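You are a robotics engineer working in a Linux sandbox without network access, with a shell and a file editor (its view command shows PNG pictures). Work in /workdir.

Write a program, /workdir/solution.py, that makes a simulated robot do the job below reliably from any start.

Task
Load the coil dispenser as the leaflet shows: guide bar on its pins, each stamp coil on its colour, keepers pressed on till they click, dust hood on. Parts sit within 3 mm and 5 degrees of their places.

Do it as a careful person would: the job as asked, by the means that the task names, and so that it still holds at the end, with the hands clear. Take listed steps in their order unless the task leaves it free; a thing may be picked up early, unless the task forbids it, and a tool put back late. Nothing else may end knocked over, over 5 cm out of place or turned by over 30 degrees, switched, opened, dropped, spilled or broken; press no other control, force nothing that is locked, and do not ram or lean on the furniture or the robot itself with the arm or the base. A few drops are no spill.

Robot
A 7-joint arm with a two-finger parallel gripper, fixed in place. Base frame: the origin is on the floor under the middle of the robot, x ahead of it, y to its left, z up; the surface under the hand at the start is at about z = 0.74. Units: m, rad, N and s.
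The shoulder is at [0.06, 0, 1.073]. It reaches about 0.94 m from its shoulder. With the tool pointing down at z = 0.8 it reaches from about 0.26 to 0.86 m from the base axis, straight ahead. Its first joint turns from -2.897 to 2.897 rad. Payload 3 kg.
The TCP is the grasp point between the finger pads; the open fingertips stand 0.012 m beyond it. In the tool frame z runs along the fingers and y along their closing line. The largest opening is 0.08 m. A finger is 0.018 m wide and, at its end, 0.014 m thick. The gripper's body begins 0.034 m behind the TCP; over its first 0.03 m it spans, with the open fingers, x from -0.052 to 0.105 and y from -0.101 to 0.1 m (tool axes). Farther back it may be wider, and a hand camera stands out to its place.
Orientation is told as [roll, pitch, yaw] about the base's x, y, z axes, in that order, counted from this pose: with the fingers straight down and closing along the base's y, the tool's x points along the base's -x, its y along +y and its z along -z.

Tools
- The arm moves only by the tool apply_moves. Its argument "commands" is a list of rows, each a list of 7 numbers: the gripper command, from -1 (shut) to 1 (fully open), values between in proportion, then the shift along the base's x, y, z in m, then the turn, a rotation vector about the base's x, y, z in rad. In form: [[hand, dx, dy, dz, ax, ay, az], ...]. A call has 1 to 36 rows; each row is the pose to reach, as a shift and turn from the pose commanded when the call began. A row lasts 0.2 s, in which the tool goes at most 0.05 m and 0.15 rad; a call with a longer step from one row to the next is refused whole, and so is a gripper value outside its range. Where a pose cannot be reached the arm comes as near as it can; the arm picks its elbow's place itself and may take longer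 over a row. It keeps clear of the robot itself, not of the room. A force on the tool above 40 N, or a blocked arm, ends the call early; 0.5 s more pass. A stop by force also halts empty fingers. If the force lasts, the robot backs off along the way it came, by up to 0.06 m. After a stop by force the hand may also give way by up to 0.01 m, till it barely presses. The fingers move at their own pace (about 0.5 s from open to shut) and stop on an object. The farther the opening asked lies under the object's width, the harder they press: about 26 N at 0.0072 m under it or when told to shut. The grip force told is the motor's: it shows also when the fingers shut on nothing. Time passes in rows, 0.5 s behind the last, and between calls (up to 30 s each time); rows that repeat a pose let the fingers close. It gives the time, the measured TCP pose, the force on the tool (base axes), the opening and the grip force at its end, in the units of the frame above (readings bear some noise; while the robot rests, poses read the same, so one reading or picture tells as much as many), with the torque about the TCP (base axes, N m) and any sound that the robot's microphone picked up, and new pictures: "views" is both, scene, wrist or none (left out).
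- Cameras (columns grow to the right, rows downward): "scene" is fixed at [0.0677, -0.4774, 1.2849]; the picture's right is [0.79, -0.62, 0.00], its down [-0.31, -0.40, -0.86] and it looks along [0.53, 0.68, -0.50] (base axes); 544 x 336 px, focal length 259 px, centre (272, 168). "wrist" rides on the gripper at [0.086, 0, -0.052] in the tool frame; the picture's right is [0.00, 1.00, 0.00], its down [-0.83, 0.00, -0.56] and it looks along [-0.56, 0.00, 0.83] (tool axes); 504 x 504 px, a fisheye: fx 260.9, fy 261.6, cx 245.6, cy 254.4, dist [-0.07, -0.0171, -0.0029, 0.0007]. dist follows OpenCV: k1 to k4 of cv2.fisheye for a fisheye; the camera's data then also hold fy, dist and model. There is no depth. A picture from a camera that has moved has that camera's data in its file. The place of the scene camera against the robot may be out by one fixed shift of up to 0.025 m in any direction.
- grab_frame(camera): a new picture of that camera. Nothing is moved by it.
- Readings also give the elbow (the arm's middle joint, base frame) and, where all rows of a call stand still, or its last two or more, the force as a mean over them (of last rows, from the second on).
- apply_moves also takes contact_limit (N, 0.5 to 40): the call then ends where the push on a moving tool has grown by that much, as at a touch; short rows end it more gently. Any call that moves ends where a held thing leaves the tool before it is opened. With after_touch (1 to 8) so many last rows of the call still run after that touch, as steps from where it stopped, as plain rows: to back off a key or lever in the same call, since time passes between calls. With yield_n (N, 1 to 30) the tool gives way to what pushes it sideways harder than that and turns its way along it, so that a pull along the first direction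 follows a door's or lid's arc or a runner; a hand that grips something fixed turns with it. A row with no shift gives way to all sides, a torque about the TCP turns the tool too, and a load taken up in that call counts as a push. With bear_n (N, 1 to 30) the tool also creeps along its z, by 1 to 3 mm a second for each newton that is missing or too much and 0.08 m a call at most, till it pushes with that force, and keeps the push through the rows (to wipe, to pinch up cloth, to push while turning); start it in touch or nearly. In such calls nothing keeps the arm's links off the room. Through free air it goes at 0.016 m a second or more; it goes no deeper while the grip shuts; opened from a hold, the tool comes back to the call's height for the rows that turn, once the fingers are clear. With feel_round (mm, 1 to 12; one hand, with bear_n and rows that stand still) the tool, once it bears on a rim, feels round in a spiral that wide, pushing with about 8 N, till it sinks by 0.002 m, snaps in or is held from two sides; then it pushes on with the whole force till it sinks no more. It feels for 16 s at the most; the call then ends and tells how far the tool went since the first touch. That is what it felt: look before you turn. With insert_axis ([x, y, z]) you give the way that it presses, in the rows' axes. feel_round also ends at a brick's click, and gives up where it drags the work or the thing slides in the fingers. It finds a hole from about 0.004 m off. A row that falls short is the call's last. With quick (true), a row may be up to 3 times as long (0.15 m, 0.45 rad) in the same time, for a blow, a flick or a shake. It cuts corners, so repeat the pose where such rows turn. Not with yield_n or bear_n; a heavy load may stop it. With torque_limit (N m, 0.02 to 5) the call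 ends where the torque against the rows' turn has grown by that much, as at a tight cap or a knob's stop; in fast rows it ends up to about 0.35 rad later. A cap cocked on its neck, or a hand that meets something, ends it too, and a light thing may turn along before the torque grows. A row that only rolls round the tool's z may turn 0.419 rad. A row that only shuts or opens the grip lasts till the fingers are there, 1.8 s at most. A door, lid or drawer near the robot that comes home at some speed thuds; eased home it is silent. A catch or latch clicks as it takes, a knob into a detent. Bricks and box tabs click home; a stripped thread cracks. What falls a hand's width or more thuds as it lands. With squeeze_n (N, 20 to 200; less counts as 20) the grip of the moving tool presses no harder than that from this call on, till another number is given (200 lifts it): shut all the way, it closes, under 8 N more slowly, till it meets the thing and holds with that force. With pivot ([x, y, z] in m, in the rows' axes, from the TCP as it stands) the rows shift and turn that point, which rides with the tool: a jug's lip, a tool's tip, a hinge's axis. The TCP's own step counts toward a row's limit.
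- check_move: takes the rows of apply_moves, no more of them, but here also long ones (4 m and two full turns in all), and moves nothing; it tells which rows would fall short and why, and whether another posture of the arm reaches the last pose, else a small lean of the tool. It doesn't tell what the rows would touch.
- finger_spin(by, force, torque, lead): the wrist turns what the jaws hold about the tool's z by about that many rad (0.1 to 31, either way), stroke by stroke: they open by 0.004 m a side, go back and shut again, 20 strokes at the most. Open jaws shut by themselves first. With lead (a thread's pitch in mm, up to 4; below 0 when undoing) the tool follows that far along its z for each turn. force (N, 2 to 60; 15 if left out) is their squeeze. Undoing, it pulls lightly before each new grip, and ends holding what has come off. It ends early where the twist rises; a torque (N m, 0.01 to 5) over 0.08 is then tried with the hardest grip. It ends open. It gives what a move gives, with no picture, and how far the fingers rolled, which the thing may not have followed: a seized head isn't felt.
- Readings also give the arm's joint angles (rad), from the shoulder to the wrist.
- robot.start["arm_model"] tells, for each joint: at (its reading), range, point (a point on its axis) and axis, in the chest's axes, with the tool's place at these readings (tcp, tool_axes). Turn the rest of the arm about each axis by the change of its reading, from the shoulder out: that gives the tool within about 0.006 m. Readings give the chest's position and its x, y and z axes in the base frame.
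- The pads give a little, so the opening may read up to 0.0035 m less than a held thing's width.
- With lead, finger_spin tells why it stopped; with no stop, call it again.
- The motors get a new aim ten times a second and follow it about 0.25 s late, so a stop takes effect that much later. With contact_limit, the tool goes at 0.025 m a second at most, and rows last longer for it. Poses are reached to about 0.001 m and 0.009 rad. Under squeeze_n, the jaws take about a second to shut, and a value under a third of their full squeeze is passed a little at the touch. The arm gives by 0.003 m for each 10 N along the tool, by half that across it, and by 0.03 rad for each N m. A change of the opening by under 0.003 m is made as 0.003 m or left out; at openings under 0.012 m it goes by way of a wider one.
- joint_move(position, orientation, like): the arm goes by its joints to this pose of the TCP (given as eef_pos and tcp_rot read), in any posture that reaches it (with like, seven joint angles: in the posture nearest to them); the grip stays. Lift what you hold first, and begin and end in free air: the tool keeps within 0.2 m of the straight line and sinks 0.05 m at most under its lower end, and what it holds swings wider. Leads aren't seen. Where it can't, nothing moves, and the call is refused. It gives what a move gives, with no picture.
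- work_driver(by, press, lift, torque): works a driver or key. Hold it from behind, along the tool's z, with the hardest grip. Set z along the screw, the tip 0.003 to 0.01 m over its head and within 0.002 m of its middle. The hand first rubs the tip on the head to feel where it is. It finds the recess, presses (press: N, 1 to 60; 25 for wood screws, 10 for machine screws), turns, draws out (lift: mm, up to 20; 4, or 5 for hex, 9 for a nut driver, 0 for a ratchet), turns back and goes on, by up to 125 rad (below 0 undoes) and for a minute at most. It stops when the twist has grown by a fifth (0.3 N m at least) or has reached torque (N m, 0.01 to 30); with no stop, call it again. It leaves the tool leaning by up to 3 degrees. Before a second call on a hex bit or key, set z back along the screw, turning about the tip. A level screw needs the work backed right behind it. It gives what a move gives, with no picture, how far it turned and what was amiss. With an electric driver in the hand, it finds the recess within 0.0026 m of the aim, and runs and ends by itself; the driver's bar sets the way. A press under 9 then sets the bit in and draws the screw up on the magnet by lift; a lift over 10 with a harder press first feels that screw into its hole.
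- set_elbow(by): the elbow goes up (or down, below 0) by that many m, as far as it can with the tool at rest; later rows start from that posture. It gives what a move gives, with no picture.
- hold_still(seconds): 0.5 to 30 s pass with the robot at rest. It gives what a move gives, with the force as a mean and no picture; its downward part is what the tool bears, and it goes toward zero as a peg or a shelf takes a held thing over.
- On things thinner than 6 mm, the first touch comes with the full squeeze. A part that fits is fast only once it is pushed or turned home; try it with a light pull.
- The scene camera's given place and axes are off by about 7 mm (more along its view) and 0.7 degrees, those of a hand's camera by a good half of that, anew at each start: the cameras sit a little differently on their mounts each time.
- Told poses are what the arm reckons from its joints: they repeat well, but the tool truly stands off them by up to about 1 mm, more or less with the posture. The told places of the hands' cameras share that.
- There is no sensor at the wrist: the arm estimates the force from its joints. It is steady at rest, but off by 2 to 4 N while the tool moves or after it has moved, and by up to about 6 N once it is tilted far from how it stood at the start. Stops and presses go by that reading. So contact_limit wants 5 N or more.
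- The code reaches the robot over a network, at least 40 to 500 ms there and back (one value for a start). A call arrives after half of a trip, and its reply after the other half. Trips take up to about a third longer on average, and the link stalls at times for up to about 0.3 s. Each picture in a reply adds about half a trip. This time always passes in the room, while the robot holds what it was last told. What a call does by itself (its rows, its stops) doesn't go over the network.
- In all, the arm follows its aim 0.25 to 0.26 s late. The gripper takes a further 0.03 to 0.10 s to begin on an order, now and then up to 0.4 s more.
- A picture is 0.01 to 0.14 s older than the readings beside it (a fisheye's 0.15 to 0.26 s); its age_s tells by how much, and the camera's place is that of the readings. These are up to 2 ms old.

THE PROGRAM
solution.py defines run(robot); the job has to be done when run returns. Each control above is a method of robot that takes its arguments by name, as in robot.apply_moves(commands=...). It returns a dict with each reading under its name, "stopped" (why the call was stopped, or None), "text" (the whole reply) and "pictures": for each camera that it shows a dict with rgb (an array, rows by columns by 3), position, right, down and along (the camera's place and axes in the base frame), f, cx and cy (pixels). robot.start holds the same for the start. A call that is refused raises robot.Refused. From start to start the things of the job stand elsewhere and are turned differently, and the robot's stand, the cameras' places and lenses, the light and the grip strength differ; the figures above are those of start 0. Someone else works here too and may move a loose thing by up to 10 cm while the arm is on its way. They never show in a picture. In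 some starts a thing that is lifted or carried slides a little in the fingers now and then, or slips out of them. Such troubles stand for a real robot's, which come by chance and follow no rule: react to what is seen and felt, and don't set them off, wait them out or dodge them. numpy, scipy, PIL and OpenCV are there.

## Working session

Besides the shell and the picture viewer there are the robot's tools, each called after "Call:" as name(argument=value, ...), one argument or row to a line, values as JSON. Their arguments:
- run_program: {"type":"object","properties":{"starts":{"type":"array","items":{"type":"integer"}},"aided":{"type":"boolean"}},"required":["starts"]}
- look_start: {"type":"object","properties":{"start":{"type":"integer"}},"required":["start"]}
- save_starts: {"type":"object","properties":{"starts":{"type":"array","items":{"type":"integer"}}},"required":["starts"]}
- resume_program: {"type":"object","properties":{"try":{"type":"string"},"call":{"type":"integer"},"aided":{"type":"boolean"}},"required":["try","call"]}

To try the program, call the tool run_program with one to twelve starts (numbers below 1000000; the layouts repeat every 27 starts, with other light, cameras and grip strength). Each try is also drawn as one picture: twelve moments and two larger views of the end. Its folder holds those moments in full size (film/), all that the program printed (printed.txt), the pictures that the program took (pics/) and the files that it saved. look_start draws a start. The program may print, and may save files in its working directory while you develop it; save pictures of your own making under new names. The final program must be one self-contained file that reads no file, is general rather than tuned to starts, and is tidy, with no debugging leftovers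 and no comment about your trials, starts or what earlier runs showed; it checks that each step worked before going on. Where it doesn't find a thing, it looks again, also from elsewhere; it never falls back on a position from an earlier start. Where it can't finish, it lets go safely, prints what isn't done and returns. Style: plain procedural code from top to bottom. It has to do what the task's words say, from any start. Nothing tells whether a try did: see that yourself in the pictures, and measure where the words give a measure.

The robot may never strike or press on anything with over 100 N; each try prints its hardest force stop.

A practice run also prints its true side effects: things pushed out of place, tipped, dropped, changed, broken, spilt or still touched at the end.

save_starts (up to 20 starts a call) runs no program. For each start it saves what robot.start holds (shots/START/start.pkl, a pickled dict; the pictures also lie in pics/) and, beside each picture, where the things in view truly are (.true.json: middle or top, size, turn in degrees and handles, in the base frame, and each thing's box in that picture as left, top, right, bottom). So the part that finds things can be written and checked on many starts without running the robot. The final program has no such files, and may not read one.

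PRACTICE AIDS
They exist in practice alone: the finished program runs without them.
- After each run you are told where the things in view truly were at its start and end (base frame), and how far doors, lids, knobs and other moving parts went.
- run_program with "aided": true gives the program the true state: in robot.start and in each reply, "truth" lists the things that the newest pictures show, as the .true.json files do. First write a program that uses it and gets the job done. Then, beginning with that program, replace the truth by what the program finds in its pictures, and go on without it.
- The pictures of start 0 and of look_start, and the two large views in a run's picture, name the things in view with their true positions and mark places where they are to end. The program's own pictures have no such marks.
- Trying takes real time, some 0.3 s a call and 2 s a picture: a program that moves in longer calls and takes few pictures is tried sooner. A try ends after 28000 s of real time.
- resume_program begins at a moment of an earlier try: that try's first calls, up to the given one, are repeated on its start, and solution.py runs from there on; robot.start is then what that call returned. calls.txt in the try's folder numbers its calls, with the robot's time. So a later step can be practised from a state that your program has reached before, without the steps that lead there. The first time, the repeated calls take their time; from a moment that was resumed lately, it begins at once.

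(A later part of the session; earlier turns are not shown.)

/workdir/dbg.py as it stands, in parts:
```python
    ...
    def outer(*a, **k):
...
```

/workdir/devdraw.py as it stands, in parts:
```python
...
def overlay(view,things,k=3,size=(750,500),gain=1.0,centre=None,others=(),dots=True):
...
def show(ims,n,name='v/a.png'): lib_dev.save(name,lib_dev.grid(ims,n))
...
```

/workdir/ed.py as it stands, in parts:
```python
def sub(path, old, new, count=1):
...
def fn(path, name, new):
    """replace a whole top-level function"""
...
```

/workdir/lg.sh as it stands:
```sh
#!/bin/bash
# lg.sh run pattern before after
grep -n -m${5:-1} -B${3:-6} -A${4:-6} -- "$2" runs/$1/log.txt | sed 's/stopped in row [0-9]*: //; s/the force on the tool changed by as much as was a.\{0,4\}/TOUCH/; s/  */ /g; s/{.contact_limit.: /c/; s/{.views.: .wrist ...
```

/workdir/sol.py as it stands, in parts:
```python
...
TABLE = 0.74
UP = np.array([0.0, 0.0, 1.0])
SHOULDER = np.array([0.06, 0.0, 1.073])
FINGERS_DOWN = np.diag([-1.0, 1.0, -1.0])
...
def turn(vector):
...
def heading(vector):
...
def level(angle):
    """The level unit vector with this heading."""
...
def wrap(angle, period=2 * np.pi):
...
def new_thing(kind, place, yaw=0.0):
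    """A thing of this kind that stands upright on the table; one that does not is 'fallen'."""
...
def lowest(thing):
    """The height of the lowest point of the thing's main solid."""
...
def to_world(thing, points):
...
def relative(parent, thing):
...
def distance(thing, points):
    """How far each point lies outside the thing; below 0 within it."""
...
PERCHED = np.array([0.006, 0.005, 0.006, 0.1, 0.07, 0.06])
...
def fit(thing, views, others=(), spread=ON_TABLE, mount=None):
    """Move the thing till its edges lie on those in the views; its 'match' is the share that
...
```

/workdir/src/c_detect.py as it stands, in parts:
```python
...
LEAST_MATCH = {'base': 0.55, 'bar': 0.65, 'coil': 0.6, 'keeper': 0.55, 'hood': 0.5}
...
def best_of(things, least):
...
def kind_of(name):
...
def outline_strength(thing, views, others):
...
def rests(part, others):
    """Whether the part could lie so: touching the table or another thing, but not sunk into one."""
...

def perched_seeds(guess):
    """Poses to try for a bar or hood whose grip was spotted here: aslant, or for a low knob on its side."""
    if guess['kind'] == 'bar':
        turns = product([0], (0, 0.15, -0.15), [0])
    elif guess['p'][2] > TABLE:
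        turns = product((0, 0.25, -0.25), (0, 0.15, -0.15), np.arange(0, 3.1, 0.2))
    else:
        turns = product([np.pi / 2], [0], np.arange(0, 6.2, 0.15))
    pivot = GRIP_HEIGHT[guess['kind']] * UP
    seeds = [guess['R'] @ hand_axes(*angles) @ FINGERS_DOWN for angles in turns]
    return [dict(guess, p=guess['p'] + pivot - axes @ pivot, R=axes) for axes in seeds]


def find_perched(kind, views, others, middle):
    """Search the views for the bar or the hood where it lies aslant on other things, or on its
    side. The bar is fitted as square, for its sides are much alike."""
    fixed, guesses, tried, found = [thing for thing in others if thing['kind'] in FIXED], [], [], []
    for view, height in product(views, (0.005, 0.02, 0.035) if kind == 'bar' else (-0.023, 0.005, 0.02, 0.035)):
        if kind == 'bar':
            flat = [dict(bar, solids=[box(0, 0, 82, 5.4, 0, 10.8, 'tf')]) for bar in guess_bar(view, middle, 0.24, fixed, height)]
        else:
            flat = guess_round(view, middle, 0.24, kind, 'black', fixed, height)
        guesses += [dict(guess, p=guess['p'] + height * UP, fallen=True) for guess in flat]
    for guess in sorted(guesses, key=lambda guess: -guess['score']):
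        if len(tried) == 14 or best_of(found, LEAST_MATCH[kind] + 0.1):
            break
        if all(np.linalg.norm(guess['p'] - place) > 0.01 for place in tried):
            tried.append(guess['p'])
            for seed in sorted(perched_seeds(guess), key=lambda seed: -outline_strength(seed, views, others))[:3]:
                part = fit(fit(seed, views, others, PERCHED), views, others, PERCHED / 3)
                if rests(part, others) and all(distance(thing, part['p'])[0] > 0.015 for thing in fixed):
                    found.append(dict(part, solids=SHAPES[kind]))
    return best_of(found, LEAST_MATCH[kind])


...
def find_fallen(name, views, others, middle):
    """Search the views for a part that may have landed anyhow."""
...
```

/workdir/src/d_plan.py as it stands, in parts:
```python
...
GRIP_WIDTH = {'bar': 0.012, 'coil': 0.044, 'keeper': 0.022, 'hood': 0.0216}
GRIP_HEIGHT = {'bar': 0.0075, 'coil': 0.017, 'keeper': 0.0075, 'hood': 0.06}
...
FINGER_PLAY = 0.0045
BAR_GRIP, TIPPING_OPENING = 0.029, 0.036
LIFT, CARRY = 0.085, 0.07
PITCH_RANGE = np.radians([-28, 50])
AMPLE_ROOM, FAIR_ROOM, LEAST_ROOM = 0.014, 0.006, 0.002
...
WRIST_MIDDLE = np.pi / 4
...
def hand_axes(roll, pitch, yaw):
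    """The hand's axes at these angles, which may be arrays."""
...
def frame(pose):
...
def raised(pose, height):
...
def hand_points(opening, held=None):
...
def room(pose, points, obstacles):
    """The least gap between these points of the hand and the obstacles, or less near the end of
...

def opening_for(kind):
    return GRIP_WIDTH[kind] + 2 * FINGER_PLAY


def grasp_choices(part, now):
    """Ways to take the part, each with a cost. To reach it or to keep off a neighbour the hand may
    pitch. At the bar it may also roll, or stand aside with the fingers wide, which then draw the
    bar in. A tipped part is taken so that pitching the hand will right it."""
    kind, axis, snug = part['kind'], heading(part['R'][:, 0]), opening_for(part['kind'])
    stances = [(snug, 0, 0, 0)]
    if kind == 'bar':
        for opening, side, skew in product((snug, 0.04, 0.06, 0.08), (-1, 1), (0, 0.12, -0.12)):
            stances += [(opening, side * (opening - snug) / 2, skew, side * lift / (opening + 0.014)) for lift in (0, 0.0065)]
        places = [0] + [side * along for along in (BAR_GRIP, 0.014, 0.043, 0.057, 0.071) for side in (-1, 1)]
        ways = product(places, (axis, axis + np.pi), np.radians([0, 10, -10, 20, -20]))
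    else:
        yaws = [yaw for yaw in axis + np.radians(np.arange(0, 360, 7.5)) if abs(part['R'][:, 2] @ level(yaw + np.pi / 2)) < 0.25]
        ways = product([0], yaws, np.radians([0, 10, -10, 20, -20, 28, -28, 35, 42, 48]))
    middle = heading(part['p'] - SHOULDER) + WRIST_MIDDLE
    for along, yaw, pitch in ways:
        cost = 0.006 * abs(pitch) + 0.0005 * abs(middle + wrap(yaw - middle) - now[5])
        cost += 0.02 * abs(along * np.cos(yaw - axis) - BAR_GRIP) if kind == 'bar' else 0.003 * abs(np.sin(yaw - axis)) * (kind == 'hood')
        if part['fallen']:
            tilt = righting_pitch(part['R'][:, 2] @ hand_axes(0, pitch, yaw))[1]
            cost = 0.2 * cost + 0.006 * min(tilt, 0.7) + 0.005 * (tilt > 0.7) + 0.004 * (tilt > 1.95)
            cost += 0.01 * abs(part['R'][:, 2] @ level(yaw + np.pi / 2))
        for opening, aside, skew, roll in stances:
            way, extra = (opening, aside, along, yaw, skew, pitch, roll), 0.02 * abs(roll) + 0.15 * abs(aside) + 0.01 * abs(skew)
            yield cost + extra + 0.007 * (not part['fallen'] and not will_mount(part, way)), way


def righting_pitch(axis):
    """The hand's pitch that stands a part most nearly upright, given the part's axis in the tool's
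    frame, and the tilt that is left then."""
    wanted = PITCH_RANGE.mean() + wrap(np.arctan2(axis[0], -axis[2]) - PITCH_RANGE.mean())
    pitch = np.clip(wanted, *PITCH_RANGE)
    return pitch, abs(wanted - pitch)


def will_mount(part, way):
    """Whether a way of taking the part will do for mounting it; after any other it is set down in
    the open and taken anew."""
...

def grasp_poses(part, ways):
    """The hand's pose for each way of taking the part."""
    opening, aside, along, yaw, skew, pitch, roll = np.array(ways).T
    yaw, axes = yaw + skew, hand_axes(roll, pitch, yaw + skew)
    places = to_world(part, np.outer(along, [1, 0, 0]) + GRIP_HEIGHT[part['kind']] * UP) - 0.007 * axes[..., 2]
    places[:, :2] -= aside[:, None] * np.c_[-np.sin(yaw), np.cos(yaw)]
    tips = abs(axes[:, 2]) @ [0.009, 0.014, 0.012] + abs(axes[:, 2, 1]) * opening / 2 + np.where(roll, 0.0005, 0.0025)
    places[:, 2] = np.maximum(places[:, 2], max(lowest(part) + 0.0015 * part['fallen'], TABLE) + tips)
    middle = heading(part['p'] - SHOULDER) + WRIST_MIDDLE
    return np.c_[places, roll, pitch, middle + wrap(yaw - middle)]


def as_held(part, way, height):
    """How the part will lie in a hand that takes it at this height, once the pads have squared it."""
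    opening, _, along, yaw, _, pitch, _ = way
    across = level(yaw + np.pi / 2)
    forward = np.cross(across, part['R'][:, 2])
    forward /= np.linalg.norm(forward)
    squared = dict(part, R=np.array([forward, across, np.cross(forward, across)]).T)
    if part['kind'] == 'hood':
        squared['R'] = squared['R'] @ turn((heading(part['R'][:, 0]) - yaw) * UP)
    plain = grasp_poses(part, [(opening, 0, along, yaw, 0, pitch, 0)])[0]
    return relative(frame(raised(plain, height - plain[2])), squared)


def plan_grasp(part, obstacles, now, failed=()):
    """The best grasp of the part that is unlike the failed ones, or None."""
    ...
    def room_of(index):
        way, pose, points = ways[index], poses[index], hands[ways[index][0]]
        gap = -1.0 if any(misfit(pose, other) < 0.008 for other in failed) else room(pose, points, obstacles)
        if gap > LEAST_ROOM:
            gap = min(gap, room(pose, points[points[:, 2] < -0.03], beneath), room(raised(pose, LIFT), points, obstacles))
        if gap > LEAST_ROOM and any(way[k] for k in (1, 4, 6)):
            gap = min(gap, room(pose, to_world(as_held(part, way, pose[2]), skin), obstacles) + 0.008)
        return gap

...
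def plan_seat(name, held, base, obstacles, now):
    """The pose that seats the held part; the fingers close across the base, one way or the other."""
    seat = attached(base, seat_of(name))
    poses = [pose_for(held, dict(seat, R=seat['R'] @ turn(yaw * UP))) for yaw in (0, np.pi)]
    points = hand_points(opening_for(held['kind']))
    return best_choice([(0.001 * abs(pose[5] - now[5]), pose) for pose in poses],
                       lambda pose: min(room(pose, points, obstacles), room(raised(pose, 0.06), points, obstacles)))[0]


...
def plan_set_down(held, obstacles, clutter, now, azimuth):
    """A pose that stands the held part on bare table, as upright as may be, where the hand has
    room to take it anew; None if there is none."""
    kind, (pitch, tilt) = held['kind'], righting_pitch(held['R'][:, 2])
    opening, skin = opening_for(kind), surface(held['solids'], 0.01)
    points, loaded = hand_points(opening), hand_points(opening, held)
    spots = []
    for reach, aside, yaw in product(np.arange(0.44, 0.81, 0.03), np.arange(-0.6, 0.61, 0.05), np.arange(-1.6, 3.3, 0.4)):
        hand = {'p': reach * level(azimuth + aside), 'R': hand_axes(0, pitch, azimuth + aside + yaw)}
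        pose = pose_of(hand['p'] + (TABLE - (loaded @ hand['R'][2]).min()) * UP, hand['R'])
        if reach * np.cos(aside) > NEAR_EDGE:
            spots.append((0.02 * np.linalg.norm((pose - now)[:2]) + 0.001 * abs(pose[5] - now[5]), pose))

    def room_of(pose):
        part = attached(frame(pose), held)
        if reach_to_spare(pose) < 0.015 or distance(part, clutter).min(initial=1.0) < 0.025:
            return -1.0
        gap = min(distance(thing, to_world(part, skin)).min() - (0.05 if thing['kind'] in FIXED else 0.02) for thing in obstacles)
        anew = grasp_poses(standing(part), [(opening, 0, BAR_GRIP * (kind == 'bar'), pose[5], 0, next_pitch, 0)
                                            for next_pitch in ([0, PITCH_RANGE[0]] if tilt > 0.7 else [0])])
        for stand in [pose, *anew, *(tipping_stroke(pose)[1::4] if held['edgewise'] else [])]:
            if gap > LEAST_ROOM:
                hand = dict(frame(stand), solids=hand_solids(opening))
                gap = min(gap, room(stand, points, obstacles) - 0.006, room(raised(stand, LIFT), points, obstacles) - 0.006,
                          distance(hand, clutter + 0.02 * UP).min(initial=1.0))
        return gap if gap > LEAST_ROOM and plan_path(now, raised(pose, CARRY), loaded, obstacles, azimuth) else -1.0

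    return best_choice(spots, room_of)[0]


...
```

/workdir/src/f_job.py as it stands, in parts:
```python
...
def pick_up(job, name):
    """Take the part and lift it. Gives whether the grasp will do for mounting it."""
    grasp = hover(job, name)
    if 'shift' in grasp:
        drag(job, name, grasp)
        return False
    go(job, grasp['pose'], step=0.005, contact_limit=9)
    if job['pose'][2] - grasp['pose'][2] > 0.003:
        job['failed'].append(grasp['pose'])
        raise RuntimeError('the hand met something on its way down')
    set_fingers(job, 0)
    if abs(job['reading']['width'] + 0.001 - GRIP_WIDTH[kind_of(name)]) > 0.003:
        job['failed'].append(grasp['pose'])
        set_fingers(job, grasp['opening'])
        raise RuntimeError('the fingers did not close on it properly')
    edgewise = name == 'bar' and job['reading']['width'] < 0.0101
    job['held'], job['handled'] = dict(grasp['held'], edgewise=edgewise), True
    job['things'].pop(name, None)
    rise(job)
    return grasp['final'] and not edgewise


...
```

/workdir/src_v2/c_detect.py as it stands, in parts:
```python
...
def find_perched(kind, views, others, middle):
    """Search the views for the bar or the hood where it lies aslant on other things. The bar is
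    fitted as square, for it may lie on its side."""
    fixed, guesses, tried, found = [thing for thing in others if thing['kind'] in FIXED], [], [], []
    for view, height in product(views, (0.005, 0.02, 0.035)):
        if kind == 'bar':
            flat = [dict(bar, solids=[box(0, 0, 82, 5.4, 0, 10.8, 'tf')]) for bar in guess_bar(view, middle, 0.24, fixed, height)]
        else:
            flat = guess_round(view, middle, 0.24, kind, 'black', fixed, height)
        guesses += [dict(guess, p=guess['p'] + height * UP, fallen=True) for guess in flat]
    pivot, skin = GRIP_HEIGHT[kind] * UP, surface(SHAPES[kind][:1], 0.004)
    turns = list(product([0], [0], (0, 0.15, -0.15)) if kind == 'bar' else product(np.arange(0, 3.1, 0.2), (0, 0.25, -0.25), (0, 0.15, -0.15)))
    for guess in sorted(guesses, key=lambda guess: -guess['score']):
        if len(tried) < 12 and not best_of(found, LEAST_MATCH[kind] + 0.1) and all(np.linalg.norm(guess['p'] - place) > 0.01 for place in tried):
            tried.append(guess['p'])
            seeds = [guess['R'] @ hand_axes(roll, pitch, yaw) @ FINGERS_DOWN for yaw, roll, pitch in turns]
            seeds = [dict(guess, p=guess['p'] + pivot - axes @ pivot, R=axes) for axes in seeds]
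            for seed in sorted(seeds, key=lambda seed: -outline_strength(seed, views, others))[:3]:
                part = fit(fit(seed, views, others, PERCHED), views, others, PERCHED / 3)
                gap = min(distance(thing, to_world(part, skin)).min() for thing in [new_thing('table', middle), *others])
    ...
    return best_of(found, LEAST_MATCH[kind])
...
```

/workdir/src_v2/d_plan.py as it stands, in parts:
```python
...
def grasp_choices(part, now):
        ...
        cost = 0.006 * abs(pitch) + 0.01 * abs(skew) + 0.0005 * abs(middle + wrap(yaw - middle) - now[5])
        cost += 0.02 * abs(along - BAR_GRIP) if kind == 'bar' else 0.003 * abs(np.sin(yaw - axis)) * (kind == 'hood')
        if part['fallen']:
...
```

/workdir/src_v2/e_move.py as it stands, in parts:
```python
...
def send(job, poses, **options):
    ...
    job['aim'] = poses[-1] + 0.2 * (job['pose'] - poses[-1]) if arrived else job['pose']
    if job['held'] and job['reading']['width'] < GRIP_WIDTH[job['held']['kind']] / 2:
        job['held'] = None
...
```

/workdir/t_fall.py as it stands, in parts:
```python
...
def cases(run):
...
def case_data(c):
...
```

```bash
cd /workdir && cat > t_tmp.py <<'E'
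from t_fall import *
c=cases('024_start5')[7]; V,O,m=case_data(c)
g=dict(new_thing('hood',[.642,-.119]),fallen=True); g['p']=g['p']-.023*UP
S=sorted(perched_seeds(g),key=lambda s:-outline_strength(s,V,O))[:4]; ims=[]
for s in S:
    k=fit(fit(s,V,O,PERCHED),V,O,PERCHED/3); print(round(outline_strength(s,V,O),2),s['R'][:,2].round(2),k['R'][:,2].round(2),k['match'],k['points'],lowest(k),rests(k,O))
    if len(ims)<6: ims+=[overlay(v,[k],k=2,size=(500,300),gain=1.3) for v in V[:3]]
show(ims,3)
E
OMP_NUM_THREADS=1 python t_tmp.py
```

```text
7.04 [-0.44  0.9   0.  ] [-0.48  0.85  0.21] 0.31232828650553235 885 0.7430663497230449 True
6.89 [-0.57  0.82  0.  ] [-0.55  0.81  0.19] 0.327843081769913 879 0.7387764005389691 True
6.72 [-0.69  0.73  0.  ] [-0.57  0.8  -0.18] 0.28782705804292547 953 0.7242470275724782 False
6.56 [-0.3   0.95  0.  ] [-0.22  0.96  0.15] 0.27796415680232894 897 0.7484583303874862 False
```

View /workdir/v/a.png

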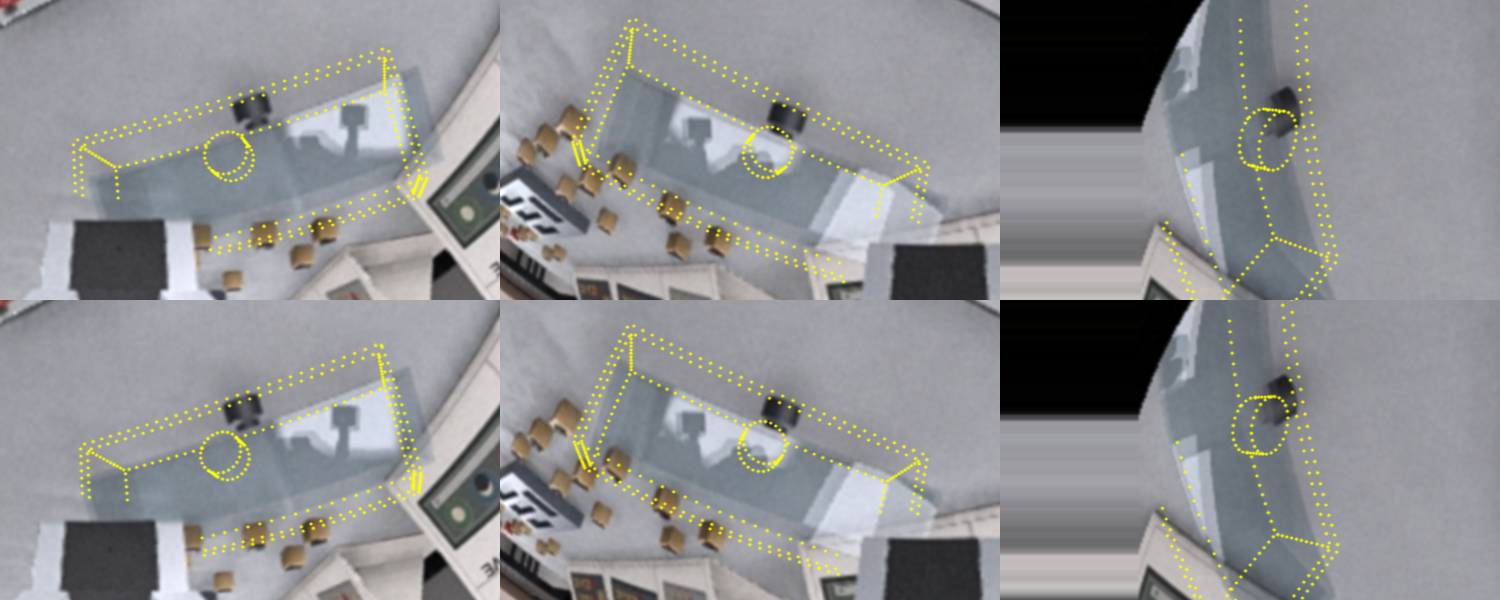

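```bash
cd /workdir && cat > t_e.py <<'E'
from ed import *
D,F,C,M='d_plan.py','f_job.py','c_detect.py','e_move.py'
fn(C,'perched_seeds','''
def perched_seeds(guess):
    """Slanted poses to try for a bar or hood whose grip was spotted here."""
    rolls, yaws = ([0], [0]) if guess['kind'] == 'bar' else ((0, 0.25, -0.25), np.arange(0, 3.1, 0.2))
    seeds = [guess['R'] @ hand_axes(*angles) @ FINGERS_DOWN for angles in product(rolls, (0, 0.15, -0.15), yaws)]
    pivot = GRIP_HEIGHT[guess['kind']] * UP
    return [dict(guess, p=guess['p'] + pivot - axes @ pivot, R=axes) for axes in seeds]
''')
sub(C,"product(views, (0.005, 0.02, 0.035) if kind == 'bar' else (-0.023, 0.005, 0.02, 0.035))","product(views, (0.005, 0.02, 0.035))")
sub(C,'''where it lies aslant on other things, or on its
    side. The bar is fitted as square, for its sides are much alike.''','''where it lies aslant on other things. The bar is
    fitted as square, for it may lie on its side.''')
sub(C,"if len(tried) == 14 or best_of(found, LEAST_MATCH[kind] + 0.1):","if len(tried) == 12 or best_of(found, LEAST_MATCH[kind] + 0.1):")
fn(D,'opening_for','''
def opening_for(width):
    return width + 2 * FINGER_PLAY


def by_faces(part, yaw):
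    """Whether a hand with this yaw meets a tipped part's flat faces."""
    return abs(part['R'][:, 2] @ level(yaw + np.pi / 2)) > 0.98


def grip_width(part, yaw):
    return 2 * part['solids'][0]['half'][2] if by_faces(part, yaw) else GRIP_WIDTH[part['kind']]
''')
fn(D,'grasp_choices','''
def grasp_choices(part, now):
    """Ways to take the part, each with a cost. To reach it or to keep off a neighbour the hand may
    pitch. At the bar it may also roll, or stand aside with the fingers wide, which then draw the
    bar in. A tipped part is taken so that pitching the hand will right it, or else by its faces."""
    kind, axis, stances = part['kind'], heading(part['R'][:, 0]), [(0, 0, 0)]
    if kind == 'bar':
        for aside, side, skew in product((0, 0.0095, 0.0195, 0.0295), (-1, 1), (0, 0.12, -0.12)):
            stances += [(side * aside, skew, side * lift / (0.035 + 2 * aside)) for lift in (0, 0.0065)]
        places = [0] + [side * along for along in (BAR_GRIP, 0.014, 0.043, 0.057, 0.071) for side in (-1, 1)]
        ways = product(places, (axis, axis + np.pi), np.radians([0, 10, -10, 20, -20]))
    else:
        yaws = [yaw for yaw in axis + np.radians(np.arange(0, 360, 7.5))
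                if abs(part['R'][:, 2] @ level(yaw + np.pi / 2)) < 0.25 or by_faces(part, yaw)]
        ways = product([0], yaws, np.radians([0, 10, -10, 20, -20, 28, -28, 35, 42, 48]))
    middle = heading(part['p'] - SHOULDER) + WRIST_MIDDLE
    for along, yaw, pitch in ways:
        snug = opening_for(grip_width(part, yaw))
        cost = 0.006 * abs(pitch) + 0.0005 * abs(middle + wrap(yaw - middle) - now[5])
        cost += 0.02 * abs(along * np.cos(yaw - axis) - BAR_GRIP) if kind == 'bar' else 0.003 * abs(np.sin(yaw - axis)) * (kind == 'hood')
        if part['fallen']:
            tilt = righting_pitch(part['R'][:, 2] @ hand_axes(0, pitch, yaw))[1]
            cost = 0.2 * cost + 0.006 * min(tilt, 0.7) + 0.005 * (tilt > 0.7) + 0.004 * (tilt > 1.95)
            cost += 0.01 * abs(part['R'][:, 2] @ level(yaw + np.pi / 2))
        for aside, skew, roll in stances:
            way = (snug + 2 * abs(aside), aside, along, yaw, skew, pitch, roll)
            extra = 0.02 * abs(roll) + 0.15 * abs(aside) + 0.01 * abs(skew)
            yield cost + extra + 0.007 * (not part['fallen'] and not will_mount(part, way)), way
''')
fn(D,'righting_pitch','''
def righting_pitch(axis):
    """The hand's pitch that stands a part most nearly upright, given the part's axis in the tool's
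    frame, and the tilt that is left then."""
    if abs(axis[1]) > 0.9:
        return 0.0, np.pi / 2
    wanted = PITCH_RANGE.mean() + wrap(np.arctan2(axis[0], -axis[2]) - PITCH_RANGE.mean())
    pitch = np.clip(wanted, *PITCH_RANGE)
    return pitch, abs(wanted - pitch)
''')
fn(D,'grasp_poses','''
def grasp_poses(part, ways):
    """The hand's pose for each way of taking the part."""
    opening, aside, along, yaw, skew, pitch, roll = np.array(ways).T
    yaw, axes = yaw + skew, hand_axes(roll, pitch, yaw + skew)
    height = part['solids'][0]['middle'][2] if abs(part['R'][2, 2]) < 0.3 else GRIP_HEIGHT[part['kind']]
    places = to_world(part, np.outer(along, [1, 0, 0]) + height * UP) - 0.007 * axes[..., 2]
    places[:, :2] -= aside[:, None] * np.c_[-np.sin(yaw), np.cos(yaw)]
    tips = abs(axes[:, 2]) @ [0.009, 0.014, 0.012] + abs(axes[:, 2, 1]) * opening / 2 + np.where(roll, 0.0005, 0.0025)
    places[:, 2] = np.maximum(places[:, 2], max(lowest(part) + 0.0015 * part['fallen'], TABLE) + tips)
    middle = heading(part['p'] - SHOULDER) + WRIST_MIDDLE
    return np.c_[places, roll, pitch, middle + wrap(yaw - middle)]
''')
fn(D,'as_held','''
def as_held(part, way, height):
    """How the part will lie in a hand that takes it at this height, once the pads have squared it."""
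    opening, _, along, yaw, _, pitch, _ = way
    squared, across = dict(part, width=grip_width(part, yaw)), level(yaw + np.pi / 2)
    if not by_faces(part, yaw):
        forward = np.cross(across, part['R'][:, 2])
        forward /= np.linalg.norm(forward)
        squared['R'] = np.array([forward, across, np.cross(forward, across)]).T
    if part['kind'] == 'hood':
        squared['R'] = squared['R'] @ turn((heading(part['R'][:, 0]) - yaw) * UP)
    plain = grasp_poses(part, [(opening, 0, along, yaw, 0, pitch, 0)])[0]
    return relative(frame(raised(plain, height - plain[2])), squared)
''')
sub(D,"        if gap > LEAST_ROOM:\n            gap = min(gap, room(pose, points[points[:, 2] < -0.03], beneath), room(raised(pose, LIFT), points, obstacles))\n        if gap > LEAST_ROOM and any","        if gap > 0:\n            gap = min(gap, room(pose, points[points[:, 2] < -0.03], beneath), room(raised(pose, LIFT), points, obstacles))\n        if gap > 0 and any")
sub(D,"obstacles) + 0.008)\n        return gap","obstacles) + 0.008)\n        return gap + 0.0015 * part['fallen']")
sub(D,"hand_points(opening_for(held['kind']))","hand_points(opening_for(held['width']))")
sub(D,"opening, skin = opening_for(kind), surface","opening, skin = opening_for(GRIP_WIDTH[kind]), surface")
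sub(M,"GRIP_WIDTH[job['held']['kind']] / 2","job['held']['width'] / 2")
sub(M,"opening_for(part['kind'])","opening_for(part['width'])")
sub(F,"GRIP_WIDTH[kind_of(name)]) > 0.003","grasp['held']['width']) > 0.003")
E
python t_e.py && ./build.sh dbg && cat > t_tmp.py <<'E'
from t_fall import *
for run,i in (('024_start22',0),('024_start21',2),('024_start21',3),('024_start5',1),('024_start5',2)):
    c=cases(run)[i]; V,O,m=case_data(c); k=find_fallen(c[1],V,O,m); t0=time.time(); now=np.r_[m,0,0,heading(m)]
    g=plan_grasp(k,O,now); print(c[:2],k['p'].round(3),g and (g['pose'][:3].round(3),np.degrees(g['pose'][3:]).round(),g['opening'],round(g['gap'],4)),time.time()-t0)
    if g: 
        p=plan_set_down(dict(g['held'],edgewise=False),O,np.zeros((0,3)),raised(g['pose'],.07),heading(O[0]['p'])); print('   set',p is not None and (p[:3].round(3),np.degrees(p[3:]).round()))
E
OMP_NUM_THREADS=1 python t_tmp.py
```

```text
('024_start22', 'green coil') [0.82  0.036 0.762] (array([0.817, 0.023, 0.768]), array([  0., -28.,   0.]), np.float64(0.034), 0.014) 0.056829214096069336
   set (array([ 0.556, -0.064,  0.769]), array([ 0.,  0., -7.]))
('024_start21', 'green keeper') [0.421 0.448 0.767] None 0.7628271579742432
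('024_start21', 'green keeper') [0.437 0.46  0.758] None 0.7492618560791016
('024_start5', 'red coil') [0.601 0.036 0.758] (array([0.6  , 0.036, 0.782]), array([  0., -10.,   8.]), 0.053, np.float64(0.0059)) 1.2216401100158691
   set (array([0.468, 0.045, 0.764]), array([  0., -10.,   5.]))
('024_start5', 'red coil') [0.608 0.039 0.758] (array([0.607, 0.039, 0.781]), array([  0., -10.,   0.]), 0.053, np.float64(0.0064)) 1.0282859802246094
   set (array([ 0.676, -0.07 ,  0.764]), array([ 0., -9., -6.]))
```

```bash
cd /workdir && cat > t_tmp.py <<'E'
from t_fall import *
c=cases('024_start21')[2]; V,O,m=case_data(c); k=find_fallen(c[1],V,O,m); now=np.r_[m,0,0,heading(m)]
base=O[0]; print(relative(base,k)['p'].round(4),[t['kind'] for t in O])
costs,ways=zip(*grasp_choices(k,now)); P=grasp_poses(k,ways); pts=hand_points(ways[0][0])
G=np.array([distance(base,to_world(frame(p),pts)).min() for p in P])
for i in np.argsort(-G)[:6]: print(round(G[i],4),np.degrees(P[i][3:]).round(),np.degrees(wrap(P[i][5]-heading(base['R'][:,0]))).round(),room(P[i],pts,O))
E
OMP_NUM_THREADS=1 python t_tmp.py
```

```text
[-0.0235 -0.0199  0.0274] ['base', 'leaflet', 'wall', 'hood']
-0.0018 [  0.  48. 187.] -95.0 -2.5
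-0.0018 [  0.  48. 194.] -87.0 -2.5
-0.002 [  0.  35. 194.] -87.0 -0.0020279759442345044
-0.0022 [  0.  42. 194.] -87.0 -2.5
-0.0026 [  0.  48. 104.] -177.0 -0.0025630074882154203
-0.0026 [  0.  35. 187.] -95.0 -0.0025726288343408434
```

```bash
cd /workdir && cat > t_e.py <<'E'
from ed import *
D,F,C,M='d_plan.py','f_job.py','c_detect.py','e_move.py'
sub(D,"abs(along * np.cos(yaw - axis) - BAR_GRIP)","abs(along - BAR_GRIP)")
sub(D,"        ways = product([0], yaws, np.radians","        ways = product((0, 0.006, -0.006) if part['fallen'] else [0], yaws, np.radians")
sub(D,"cost += 0.01 * abs(part['R'][:, 2] @ level(yaw + np.pi / 2))","cost += 0.01 * abs(part['R'][:, 2] @ level(yaw + np.pi / 2)) + 0.7 * abs(along) * (kind != 'bar')")
fn(D,'grasp_poses','''
def grasp_poses(part, ways):
    """The hand's pose for each way of taking the part."""
    opening, aside, along, yaw, skew, pitch, roll = np.array(ways).T
    axes, across = hand_axes(roll, pitch, yaw + skew), np.c_[-np.sin(yaw), np.cos(yaw), 0 * yaw]
    height = part['solids'][0]['middle'][2] if abs(part['R'][2, 2]) < 0.3 else GRIP_HEIGHT[part['kind']]
    places = to_world(part, height * UP) + along[:, None] * np.cross(across, part['R'][:, 2]) - 0.007 * axes[..., 2]
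    places[:, :2] -= aside[:, None] * axes[:, :2, 1]
    tips = abs(axes[:, 2]) @ [0.009, 0.014, 0.012] + abs(axes[:, 2, 1]) * opening / 2 + np.where(roll, 0.0005, 0.0025)
    places[:, 2] = np.maximum(places[:, 2], max(lowest(part) + 0.0015 * part['fallen'], TABLE) + tips)
    middle = heading(part['p'] - SHOULDER) + WRIST_MIDDLE
    return np.c_[places, roll, pitch, middle + wrap(yaw + skew - middle)]
''')
sub(D,"    places[:, :2] -= aside[:, None] * axes[:, :2, 1]\n","    places -= aside[:, None] * np.c_[-np.sin(yaw + skew), np.cos(yaw + skew), 0 * yaw]\n")
E
python t_e.py && ./build.sh dbg && cat > t_tmp.py <<'E'
from t_fall import *
for run,i in (('024_start22',0),('024_start21',2),('024_start21',3),('024_start5',1)):
    c=cases(run)[i]; V,O,m=case_data(c); k=find_fallen(c[1],V,O,m); t0=time.time(); now=np.r_[m,0,0,heading(m)]
    g=plan_grasp(k,O,now); print(c[:2],k['p'].round(3),g and (g['pose'][:3].round(3),np.degrees(g['pose'][3:]).round(),g['opening'],round(g['gap'],4),g['held']['p'].round(4)),time.time()-t0)
E
OMP_NUM_THREADS=1 python t_tmp.py; OMP_NUM_THREADS=1 python t_grasp.py 0 7 10
```

```text
('024_start22', 'green coil') [0.82  0.036 0.762] (array([0.817, 0.023, 0.768]), array([  0., -28.,   0.]), np.float64(0.034), 0.014, array([0.    , 0.0125, 0.007 ])) 0.08403921127319336
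('024_start21', 'green keeper') [0.421 0.448 0.767] (array([0.415, 0.447, 0.783]), array([ 0.,  0., 14.]), 0.031, np.float64(0.003), array([-0.006 , -0.0002,  0.0157])) 2.420171022415161
('024_start21', 'green keeper') [0.437 0.46  0.758] None 2.346344232559204
('024_start5', 'red coil') [0.601 0.036 0.758] (array([0.6  , 0.036, 0.782]), array([  0., -10.,   8.]), 0.053, np.float64(0.0059), array([0.0031, 0.0002, 0.0237])) 4.158491611480713
 0 |40 w21 s29 |31 r0 p10 |17 |20 |37 |40 |22 r0 p-10 |80 1.7s
 7 |(4)DRAG20 r0 p14 w0 g25 11 r-11 p-10 w21 s30 |28 |89 |55 |(None)DRAG90 r-14 p49 w80 g14 18 r0 p10 |14 |42 |75 25.1s
10 |12 w80 s29 |32 |55 |63 |42 |15 r0 p-20 |52 |99 1.2s
```

Call:
run_program(
  starts=[115,112,113,114,111,124,122],
)

```text
start 115: the program ran to its end; ended at 351 s after 174 calls; force stops 0; side effects: none; picture: runs/026_start115/film.png
truly, at the start (base frame, m): coil dispenser base middle [0.654, -0.095, 0.766], turned -94.0 degrees; guide bar middle [0.753, -0.061, 0.745], turned -107.0 degrees; dust hood middle [0.613, -0.285, 0.774], turned -165.0 degrees; red stamp coil middle [0.759, 0.092, 0.752], turned 155.0 degrees; blue stamp coil middle [0.501, 0.105, 0.752], turned -49.0 degrees; green stamp coil middle [0.478, -0.068, 0.752], turned 109.0 degrees; coil keeper middle [0.916, 0.219, 0.746], turned -100.0 degrees; coil keeper middle [0.565, -0.135, 0.746], turned -143.0 degrees; coil keeper middle [0.697, 0.179, 0.746], turned 43.0 degrees
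truly, at the end (base frame, m): coil dispenser base middle [0.654, -0.095, 0.766], turned -94.0 degrees; guide bar middle [0.631, -0.093, 0.763], turned -94.0 degrees; dust hood middle [0.655, -0.096, 0.786], turned -94.0 degrees; red stamp coil middle [0.667, -0.038, 0.771], turned -141.0 degrees; blue stamp coil middle [0.663, -0.096, 0.771], turned -45.0 degrees; green stamp coil middle [0.659, -0.153, 0.771], turned 111.0 degrees; coil keeper middle [0.658, -0.153, 0.789], turned 176.0 degrees; coil keeper middle [0.662, -0.095, 0.789], turned -94.0 degrees; coil keeper middle [0.666, -0.038, 0.789], turned 39.0 degrees; dispenser leaflet middle [0.907, -0.079, 0.873], turned -89.0 degrees
truly, parts that move: desk lamp switch slides from 0 (shut) to 2 (open) mm: -0 at the start, -0 to -0 on the way, -0 at the end
The dispenser is loaded.
calls 173 pics 39 real 488s cpu 102s

start 112: the program ran to its end; ended at 318 s after 156 calls; force stops 1, the hardest at 40 N; side effects: none; picture: runs/026_start112/film.png
truly, at the start (base frame, m): coil dispenser base middle [0.502, 0.317, 0.766], turned -167.0 degrees; guide bar middle [0.629, 0.461, 0.745], turned -42.0 degrees; dust hood middle [0.722, 0.248, 0.774], turned 15.0 degrees; red stamp coil middle [0.504, 0.558, 0.752], turned 149.0 degrees; blue stamp coil middle [0.46, 0.779, 0.752], turned 175.0 degrees; green stamp coil middle [0.367, 0.469, 0.752], turned -121.0 degrees; coil keeper middle [0.677, 0.506, 0.746], turned 37.0 degrees; coil keeper middle [0.437, 0.579, 0.746], turned -128.0 degrees; coil keeper middle [0.45, 0.643, 0.746], turned 21.0 degrees
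truly, at the end (base frame, m): coil dispenser base middle [0.502, 0.316, 0.766], turned -167.0 degrees; guide bar middle [0.497, 0.34, 0.763], turned 13.0 degrees; dust hood middle [0.502, 0.317, 0.786], turned 13.0 degrees; red stamp coil middle [0.561, 0.322, 0.771], turned 147.0 degrees; blue stamp coil middle [0.504, 0.309, 0.771], turned 126.0 degrees; green stamp coil middle [0.447, 0.296, 0.771], turned -138.0 degrees; coil keeper middle [0.56, 0.321, 0.789], turned 35.0 degrees; coil keeper middle [0.504, 0.309, 0.789], turned -129.0 degrees; coil keeper middle [0.447, 0.296, 0.789], turned 20.0 degrees
The dispenser is loaded.
calls 153 pics 35 real 331s cpu 53s

start 113: the program ran to its end; ended at 472 s after 232 calls; force stops 0; side effects: none; picture: runs/026_start113/film.png
truly, at the start (base frame, m): coil dispenser base middle [0.587, -0.003, 0.766], turned 34.0 degrees; guide bar middle [0.751, 0.046, 0.745], turned 85.0 degrees; dust hood middle [0.62, -0.235, 0.774], turned 7.0 degrees; red stamp coil middle [0.713, 0.17, 0.752], turned -103.0 degrees; blue stamp coil middle [0.52, 0.304, 0.752], turned 105.0 degrees; green stamp coil middle [0.514, 0.144, 0.752], turned -57.0 degrees; coil keeper middle [0.632, 0.152, 0.746], turned 79.0 degrees; coil keeper middle [0.748, 0.332, 0.746], turned -113.0 degrees; coil keeper middle [0.841, 0.328, 0.746], turned 77.0 degrees
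truly, at the end (base frame, m): coil dispenser base middle [0.586, -0.001, 0.766], turned 33.0 degrees; guide bar middle [0.599, -0.021, 0.763], turned 33.0 degrees; dust hood middle [0.586, -0.001, 0.786], turned 33.0 degrees; red stamp coil middle [0.533, -0.025, 0.771], turned -107.0 degrees; blue stamp coil middle [0.582, 0.006, 0.771], turned 101.0 degrees; green stamp coil middle [0.63, 0.037, 0.771], turned -62.0 degrees; coil keeper middle [0.532, -0.026, 0.789], turned 78.0 degrees; coil keeper middle [0.581, 0.005, 0.789], turned 10.0 degrees; coil keeper middle [0.63, 0.037, 0.789], turned 80.0 degrees; star type middle [0.605, -0.33, 0.752], turned -86.0 degrees; letter l type middle [0.665, -0.33, 0.752], turned 88.0 degrees
bar: it slipped out of the fingers
bar: it slipped out of the fingers
blue keeper: it slipped out of the fingers
blue keeper: the fingers did not close on it properly
The dispenser is loaded.
calls 229 pics 57 real 529s cpu 108s

start 114: the program ran to its end; ended at 463 s after 194 calls; force stops 0; side effects: none; picture: runs/026_start114/film.png
truly, at the start (base frame, m): coil dispenser base middle [0.684, 0.009, 0.766], turned -100.0 degrees; guide bar middle [0.788, 0.01, 0.745], turned -86.0 degrees; dust hood middle [0.663, -0.196, 0.774], turned 149.0 degrees; red stamp coil middle [0.694, 0.368, 0.752], turned 23.0 degrees; blue stamp coil middle [0.862, 0.326, 0.752], turned -149.0 degrees; green stamp coil middle [0.569, 0.258, 0.752], turned 106.0 degrees; coil keeper middle [0.7, 0.171, 0.746], turned 79.0 degrees; coil keeper middle [0.531, 0.163, 0.746], turned 71.0 degrees; coil keeper middle [0.725, 0.254, 0.746], turned 40.0 degrees; star type middle [0.605, -0.33, 0.752], turned -86.0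 degrees; letter r type middle [0.605, -0.395, 0.752], turned 88.0 degrees
truly, at the end (base frame, m): coil dispenser base middle [0.684, 0.009, 0.766], turned -100.0 degrees; guide bar middle [0.661, 0.014, 0.763], turned -100.0 degrees; dust hood middle [0.685, 0.009, 0.786], turned 79.0 degrees; red stamp coil middle [0.703, 0.065, 0.771], turned -17.0 degrees; blue stamp coil middle [0.693, 0.007, 0.771], turned 111.0 degrees; green stamp coil middle [0.682, -0.049, 0.771], turned 102.0 degrees; coil keeper middle [0.703, 0.065, 0.789], turned 91.0 degrees; coil keeper middle [0.682, -0.049, 0.789], turned 67.0 degrees; coil keeper middle [0.692, 0.008, 0.789], turned 36.0 degrees; star type middle [0.605, -0.33, 0.752], turned -86.0 degrees; letter l type middle [0.665, -0.33, 0.752], turned 88.0 degrees
hood: it slipped out of the fingers
The dispenser is loaded.
calls 192 pics 45 real 592s cpu 154s

start 111: the program ran to its end; ended at 494 s after 213 calls; force stops 0; side effects: none; picture: runs/026_start111/film.png
truly, at the start (base frame, m): coil dispenser base middle [0.69, -0.058, 0.766], turned -74.0 degrees; guide bar middle [0.792, -0.079, 0.745], turned 84.0 degrees; dust hood middle [0.713, -0.301, 0.774], turned -91.0 degrees; red stamp coil middle [0.578, -0.13, 0.752], turned -94.0 degrees; blue stamp coil middle [0.651, 0.256, 0.752], turned -11.0 degrees; green stamp coil middle [0.693, 0.18, 0.752], turned 102.0 degrees; coil keeper middle [0.591, -0.04, 0.746], turned 41.0 degrees; coil keeper middle [0.719, 0.262, 0.746], turned -46.0 degrees; coil keeper middle [0.826, 0.213, 0.746], turned -113.0 degrees; star type middle [0.605, -0.43, 0.752], turned -86.0 degrees; letter r type middle [0.605, -0.495, 0.752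], turned 88.0 degrees; letter l type middle [0.665, -0.43, 0.752], turned 88.0 degrees
truly, at the end (base frame, m): coil dispenser base middle [0.688, -0.058, 0.766], turned -73.0 degrees; guide bar middle [0.665, -0.066, 0.763], turned 107.0 degrees; dust hood middle [0.688, -0.059, 0.786], turned -73.0 degrees; red stamp coil middle [0.678, -0.001, 0.771], turned -89.0 degrees; blue stamp coil middle [0.696, -0.056, 0.771], turned -91.0 degrees; green stamp coil middle [0.712, -0.111, 0.771], turned 94.0 degrees; coil keeper middle [0.713, -0.111, 0.789], turned 104.0 degrees; coil keeper middle [0.678, -0.001, 0.789], turned -118.0 degrees; coil keeper middle [0.695, -0.056, 0.789], turned -88.0 degrees
truly, parts that move: slop pail handle turns from 93 (shut) to -93 (open) degrees: 93 at the start, 93 to 93 on the way, 93 at the end
red coil: the fingers did not close on it properly
red coil: it slipped out of the fingers
The dispenser is loaded.
calls 211 pics 48 real 559s cpu 114s

start 124: the program ran to its end; ended at 574 s after 226 calls; force stops 0; side effects: none; picture: runs/026_start124/film.png
truly, at the start (base frame, m): coil dispenser base middle [0.54, 0.481, 0.766], turned -48.0 degrees; guide bar middle [0.587, 0.556, 0.745], turned 133.0 degrees; dust hood middle [0.579, 0.258, 0.774], turned -129.0 degrees; red stamp coil middle [0.443, 0.388, 0.752], turned -121.0 degrees; blue stamp coil middle [0.309, 0.671, 0.752], turned 108.0 degrees; green stamp coil middle [0.289, 0.452, 0.752], turned -108.0 degrees; coil keeper middle [0.461, 0.665, 0.746], turned -4.0 degrees; coil keeper middle [0.488, 0.77, 0.746], turned -156.0 degrees; coil keeper middle [0.41, 0.457, 0.746], turned -66.0 degrees; star type middle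 [0.732, 0.194, 0.752], turned -41.0 degrees
truly, at the end (base frame, m): coil dispenser base middle [0.538, 0.479, 0.766], turned -46.0 degrees; guide bar middle [0.522, 0.462, 0.763], turned 134.0 degrees; dust hood middle [0.539, 0.479, 0.786], turned -46.0 degrees; red stamp coil middle [0.504, 0.526, 0.771], turned -122.0 degrees; blue stamp coil middle [0.544, 0.484, 0.771], turned 106.0 degrees; green stamp coil middle [0.584, 0.443, 0.771], turned -109.0 degrees; coil keeper middle [0.504, 0.526, 0.789], turned -4.0 degrees; coil keeper middle [0.584, 0.442, 0.789], turned 108.0 degrees; coil keeper middle [0.544, 0.484, 0.789], turned -91.0 degrees
bar: it slipped out of the fingers
bar: it slipped out of the fingers
The dispenser is loaded.
calls 223 pics 53 real 575s cpu 121s

start 122: the program ran to its end; ended at 452 s after 174 calls; force stops 0; side effects: none; picture: runs/026_start122/film.png
truly, at the start (base frame, m): coil dispenser base middle [0.56, 0.482, 0.766], turned 134.0 degrees; guide bar middle [0.625, 0.529, 0.745], turned -46.0 degrees; dust hood middle [0.662, 0.33, 0.774], turned 50.0 degrees; red stamp coil middle [0.252, 0.502, 0.752], turned -22.0 degrees; blue stamp coil middle [0.417, 0.612, 0.752], turned 15.0 degrees; green stamp coil middle [0.417, 0.402, 0.752], turned 103.0 degrees; coil keeper middle [0.535, 0.316, 0.746], turned 160.0 degrees; coil keeper middle [0.359, 0.712, 0.746], turned 164.0 degrees
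truly, at the end (base frame, m): coil dispenser base middle [0.56, 0.483, 0.766], turned 134.0 degrees; guide bar middle [0.578, 0.499, 0.763], turned -46.0 degrees; dust hood middle [0.561, 0.482, 0.786], turned 134.0 degrees; red stamp coil middle [0.595, 0.435, 0.771], turned -29.0 degrees; blue stamp coil middle [0.555, 0.477, 0.771], turned 14.0 degrees; green stamp coil middle [0.514, 0.518, 0.771], turned 95.0 degrees; coil keeper middle [0.514, 0.519, 0.789], turned 122.0 degrees; coil keeper middle [0.595, 0.435, 0.789], turned -99.0 degrees; coil keeper middle [0.554, 0.477, 0.789], turned 162.0 degrees
The dispenser is loaded.
calls 173 pics 40 real 583s cpu 151s
```

```bash
cd /workdir && grep -n "stopped" runs/026_start112/log.txt | grep -v "changed by as\|contact_limit" | head -3 | cut -c1-220; W=150 ./lg.sh 026_start112 "above 40\|too high\|over 40\|blocked" 5 3; for s in 113 124 111 114; do echo == $s; W=140 ./lg.sh 026_start$s "slipped out of the fingers')" 4 0 9 | grep -v "!! " | head -18; done
```

```text
69:    #37 t103 1 rows  -> [524.4 346.6 770.0 | -0.1 0.4 13.2] err 1.0 F[ 0.6 -0.2  0.3] w21.1 stopped in row 1: the force on the tool passed its limit at 40 N (the    q3 0.19 q5 -0.24
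== 113
56- #29 t87 1 rows -> [733.6 76.6 839.5 | -0.1 0.1 85.3] err 0.5 F[-1. -2.5 -1.1] w60.0 q3 0.22 q5 -0.20
57- #30 t92 18 rows c9} -> [733.9 75.9 754.7 | -0.1 0.1 85.3] err 0.4 F[-2.1 0. -0.6] w60.0 q3 0.18 q5 -0.24
58- #31 t93 1 rows -> [733.9 75.9 754.8 | -0.1 0.1 85.3] err 0.4 F[-1.3 -0.4 -0.4] w11.0 q3 0.18 q5 -0.24
59- #32 t94 3 rows -> [733.5 75.6 824.3 | -0.1 0.1 85.2] err 0.6 F[-0.8 0. -1.4] w0.0 the held thing left the tool; the commanded pose is q3
--
82- plan_grasp : [733.4 75.1 754.5 | 0.0 0.0 85.5] w21 final True gap 18.2 (0.1s)
83- #45 t124 18 rows c9} -> [733.6 75.6 754.9 | 0.0 0.1 85.6] err 0.7 F[-0.5 1.4 -0.5] w21.0 q3 0.19 q5 -0.24
84- #46 t125 1 rows -> [733.5 75.6 754.8 | 0.0 0.1 85.6] err 0.5 F[-0.4 1.4 -0.3] w11.0 q3 0.19 q5 -0.24
85- #47 t126 3 rows -> [732.7 75.1 823.9 | 0.0 0.1 85.6] err 0.9 F[-1.2 -1.1 -2.5] w0.0 the held thing left the tool; the commanded pose is 
--
289- plan_grasp : [745.5 330.5 756.9 | 0.0 -20.0 37.5] w31 final False gap 57.1 (0.5s)
290- #147 t324 18 rows c9} -> [745.9 330.4 757.4 | -0.1 -20.1 37.4] err 0.7 F[-2.1 -1.3 -1.3] w30.6 q3 0.13 q5 -0.06
291- #148 t325 1 rows -> [745.9 330.4 757.4 | -0.1 -20.1 37.4] err 0.6 F[-2.2 -1.2 -1.3] w20.9 q3 0.13 q5 -0.06
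292- #149 t326 3 rows -> [744.8 330.7 824.5 | 0.0 -20.0 37.5] err 2.2 F[-2.5 0.9 -1.2] w0.0 the held thing left the tool; the commanded pose
== 124
97- #38 t141 3 rows -> [496.6 592.1 825.6 | -3.9 0.0 125.0] err 1.1 F[-2. -0.1 -0.1] w11.5 q3 0.39 q5 -0.44
98- set_down bar
99- plan_set_down : [382.4 633.6 756.2 | 0.0 -0.0 81.8] (1.5s)
100- #39 t145 7 rows -> [382.6 632.8 825.9 | -0.2 -0.3 81.5] err 1.0 F[-0.9 0.9 1.6] w0.0 the held thing left the tool; the commanded pose i
--
118- #49 t179 4 rows -> [441.7 585.7 848.8 | 0.1 -0.3 147.9] err 0.5 F[-1.6 2.3 0.6] w21.0 q3 0.52 q5 -0.47
119- #50 t184 17 rows c9} -> [441.9 585.9 764.4 | -0.2 0.1 148.0] err 0.6 F[-1.4 1.2 0.4] w21.0 q3 0.46 q5 -0.54
120- #51 t185 1 rows -> [442.0 585.7 763.7 | -0.2 0.1 148.0] err 0.3 F[-1.2 1.5 0.7] w9.2 q3 0.45 q5 -0.54
121- #52 t187 3 rows -> [441.2 585.4 834.1 | -0.2 0.1 148.0] err 0.9 F[-0.6 0.9 0. ] w0.0 the held thing left the tool; the commanded pose i
== 111
170- mount red coil
171- line_up red coil
172- plan_seat red coil: [682.7 1.2 782.0 | 0.0 0.0 105.6] (0.0s)
173- #73 t213 6 rows -> [617.5 -45.8 833.4 | 0.7 -0.1 99.9] err 80.6 F[ 1.1 0. -1.3] w0.0 the held thing left the tool; the commanded pose i
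== 114
374- #166 t393 1 rows -> [664.0 -195.6 892.9 | -0.1 -0.1 149.2] err 1.0 F[ 1.7 2.9 -1.4] w31.0 q3 0.28 q5 -0.19
375- #167 t397 18 rows c9} -> [664.5 -195.6 806.6 | -0.1 -0.1 149.2] err 0.9 F[-0.8 1.3 1.8] w31.0 q3 0.24 q5 -0.25
376- #168 t398 1 rows -> [664.5 -195.5 806.6 | -0.1 -0.1 149.2] err 0.8 F[-0.6 0.8 2. ] w21.6 q3 0.24 q5 -0.25
377- #169 t400 3 rows -> [664.0 -195.7 877.8 | -0.1 0.1 149.2] err 0.4 F[-0.6 0.8 -1.2] w0.0 the held thing left the tool; the commanded pos
```

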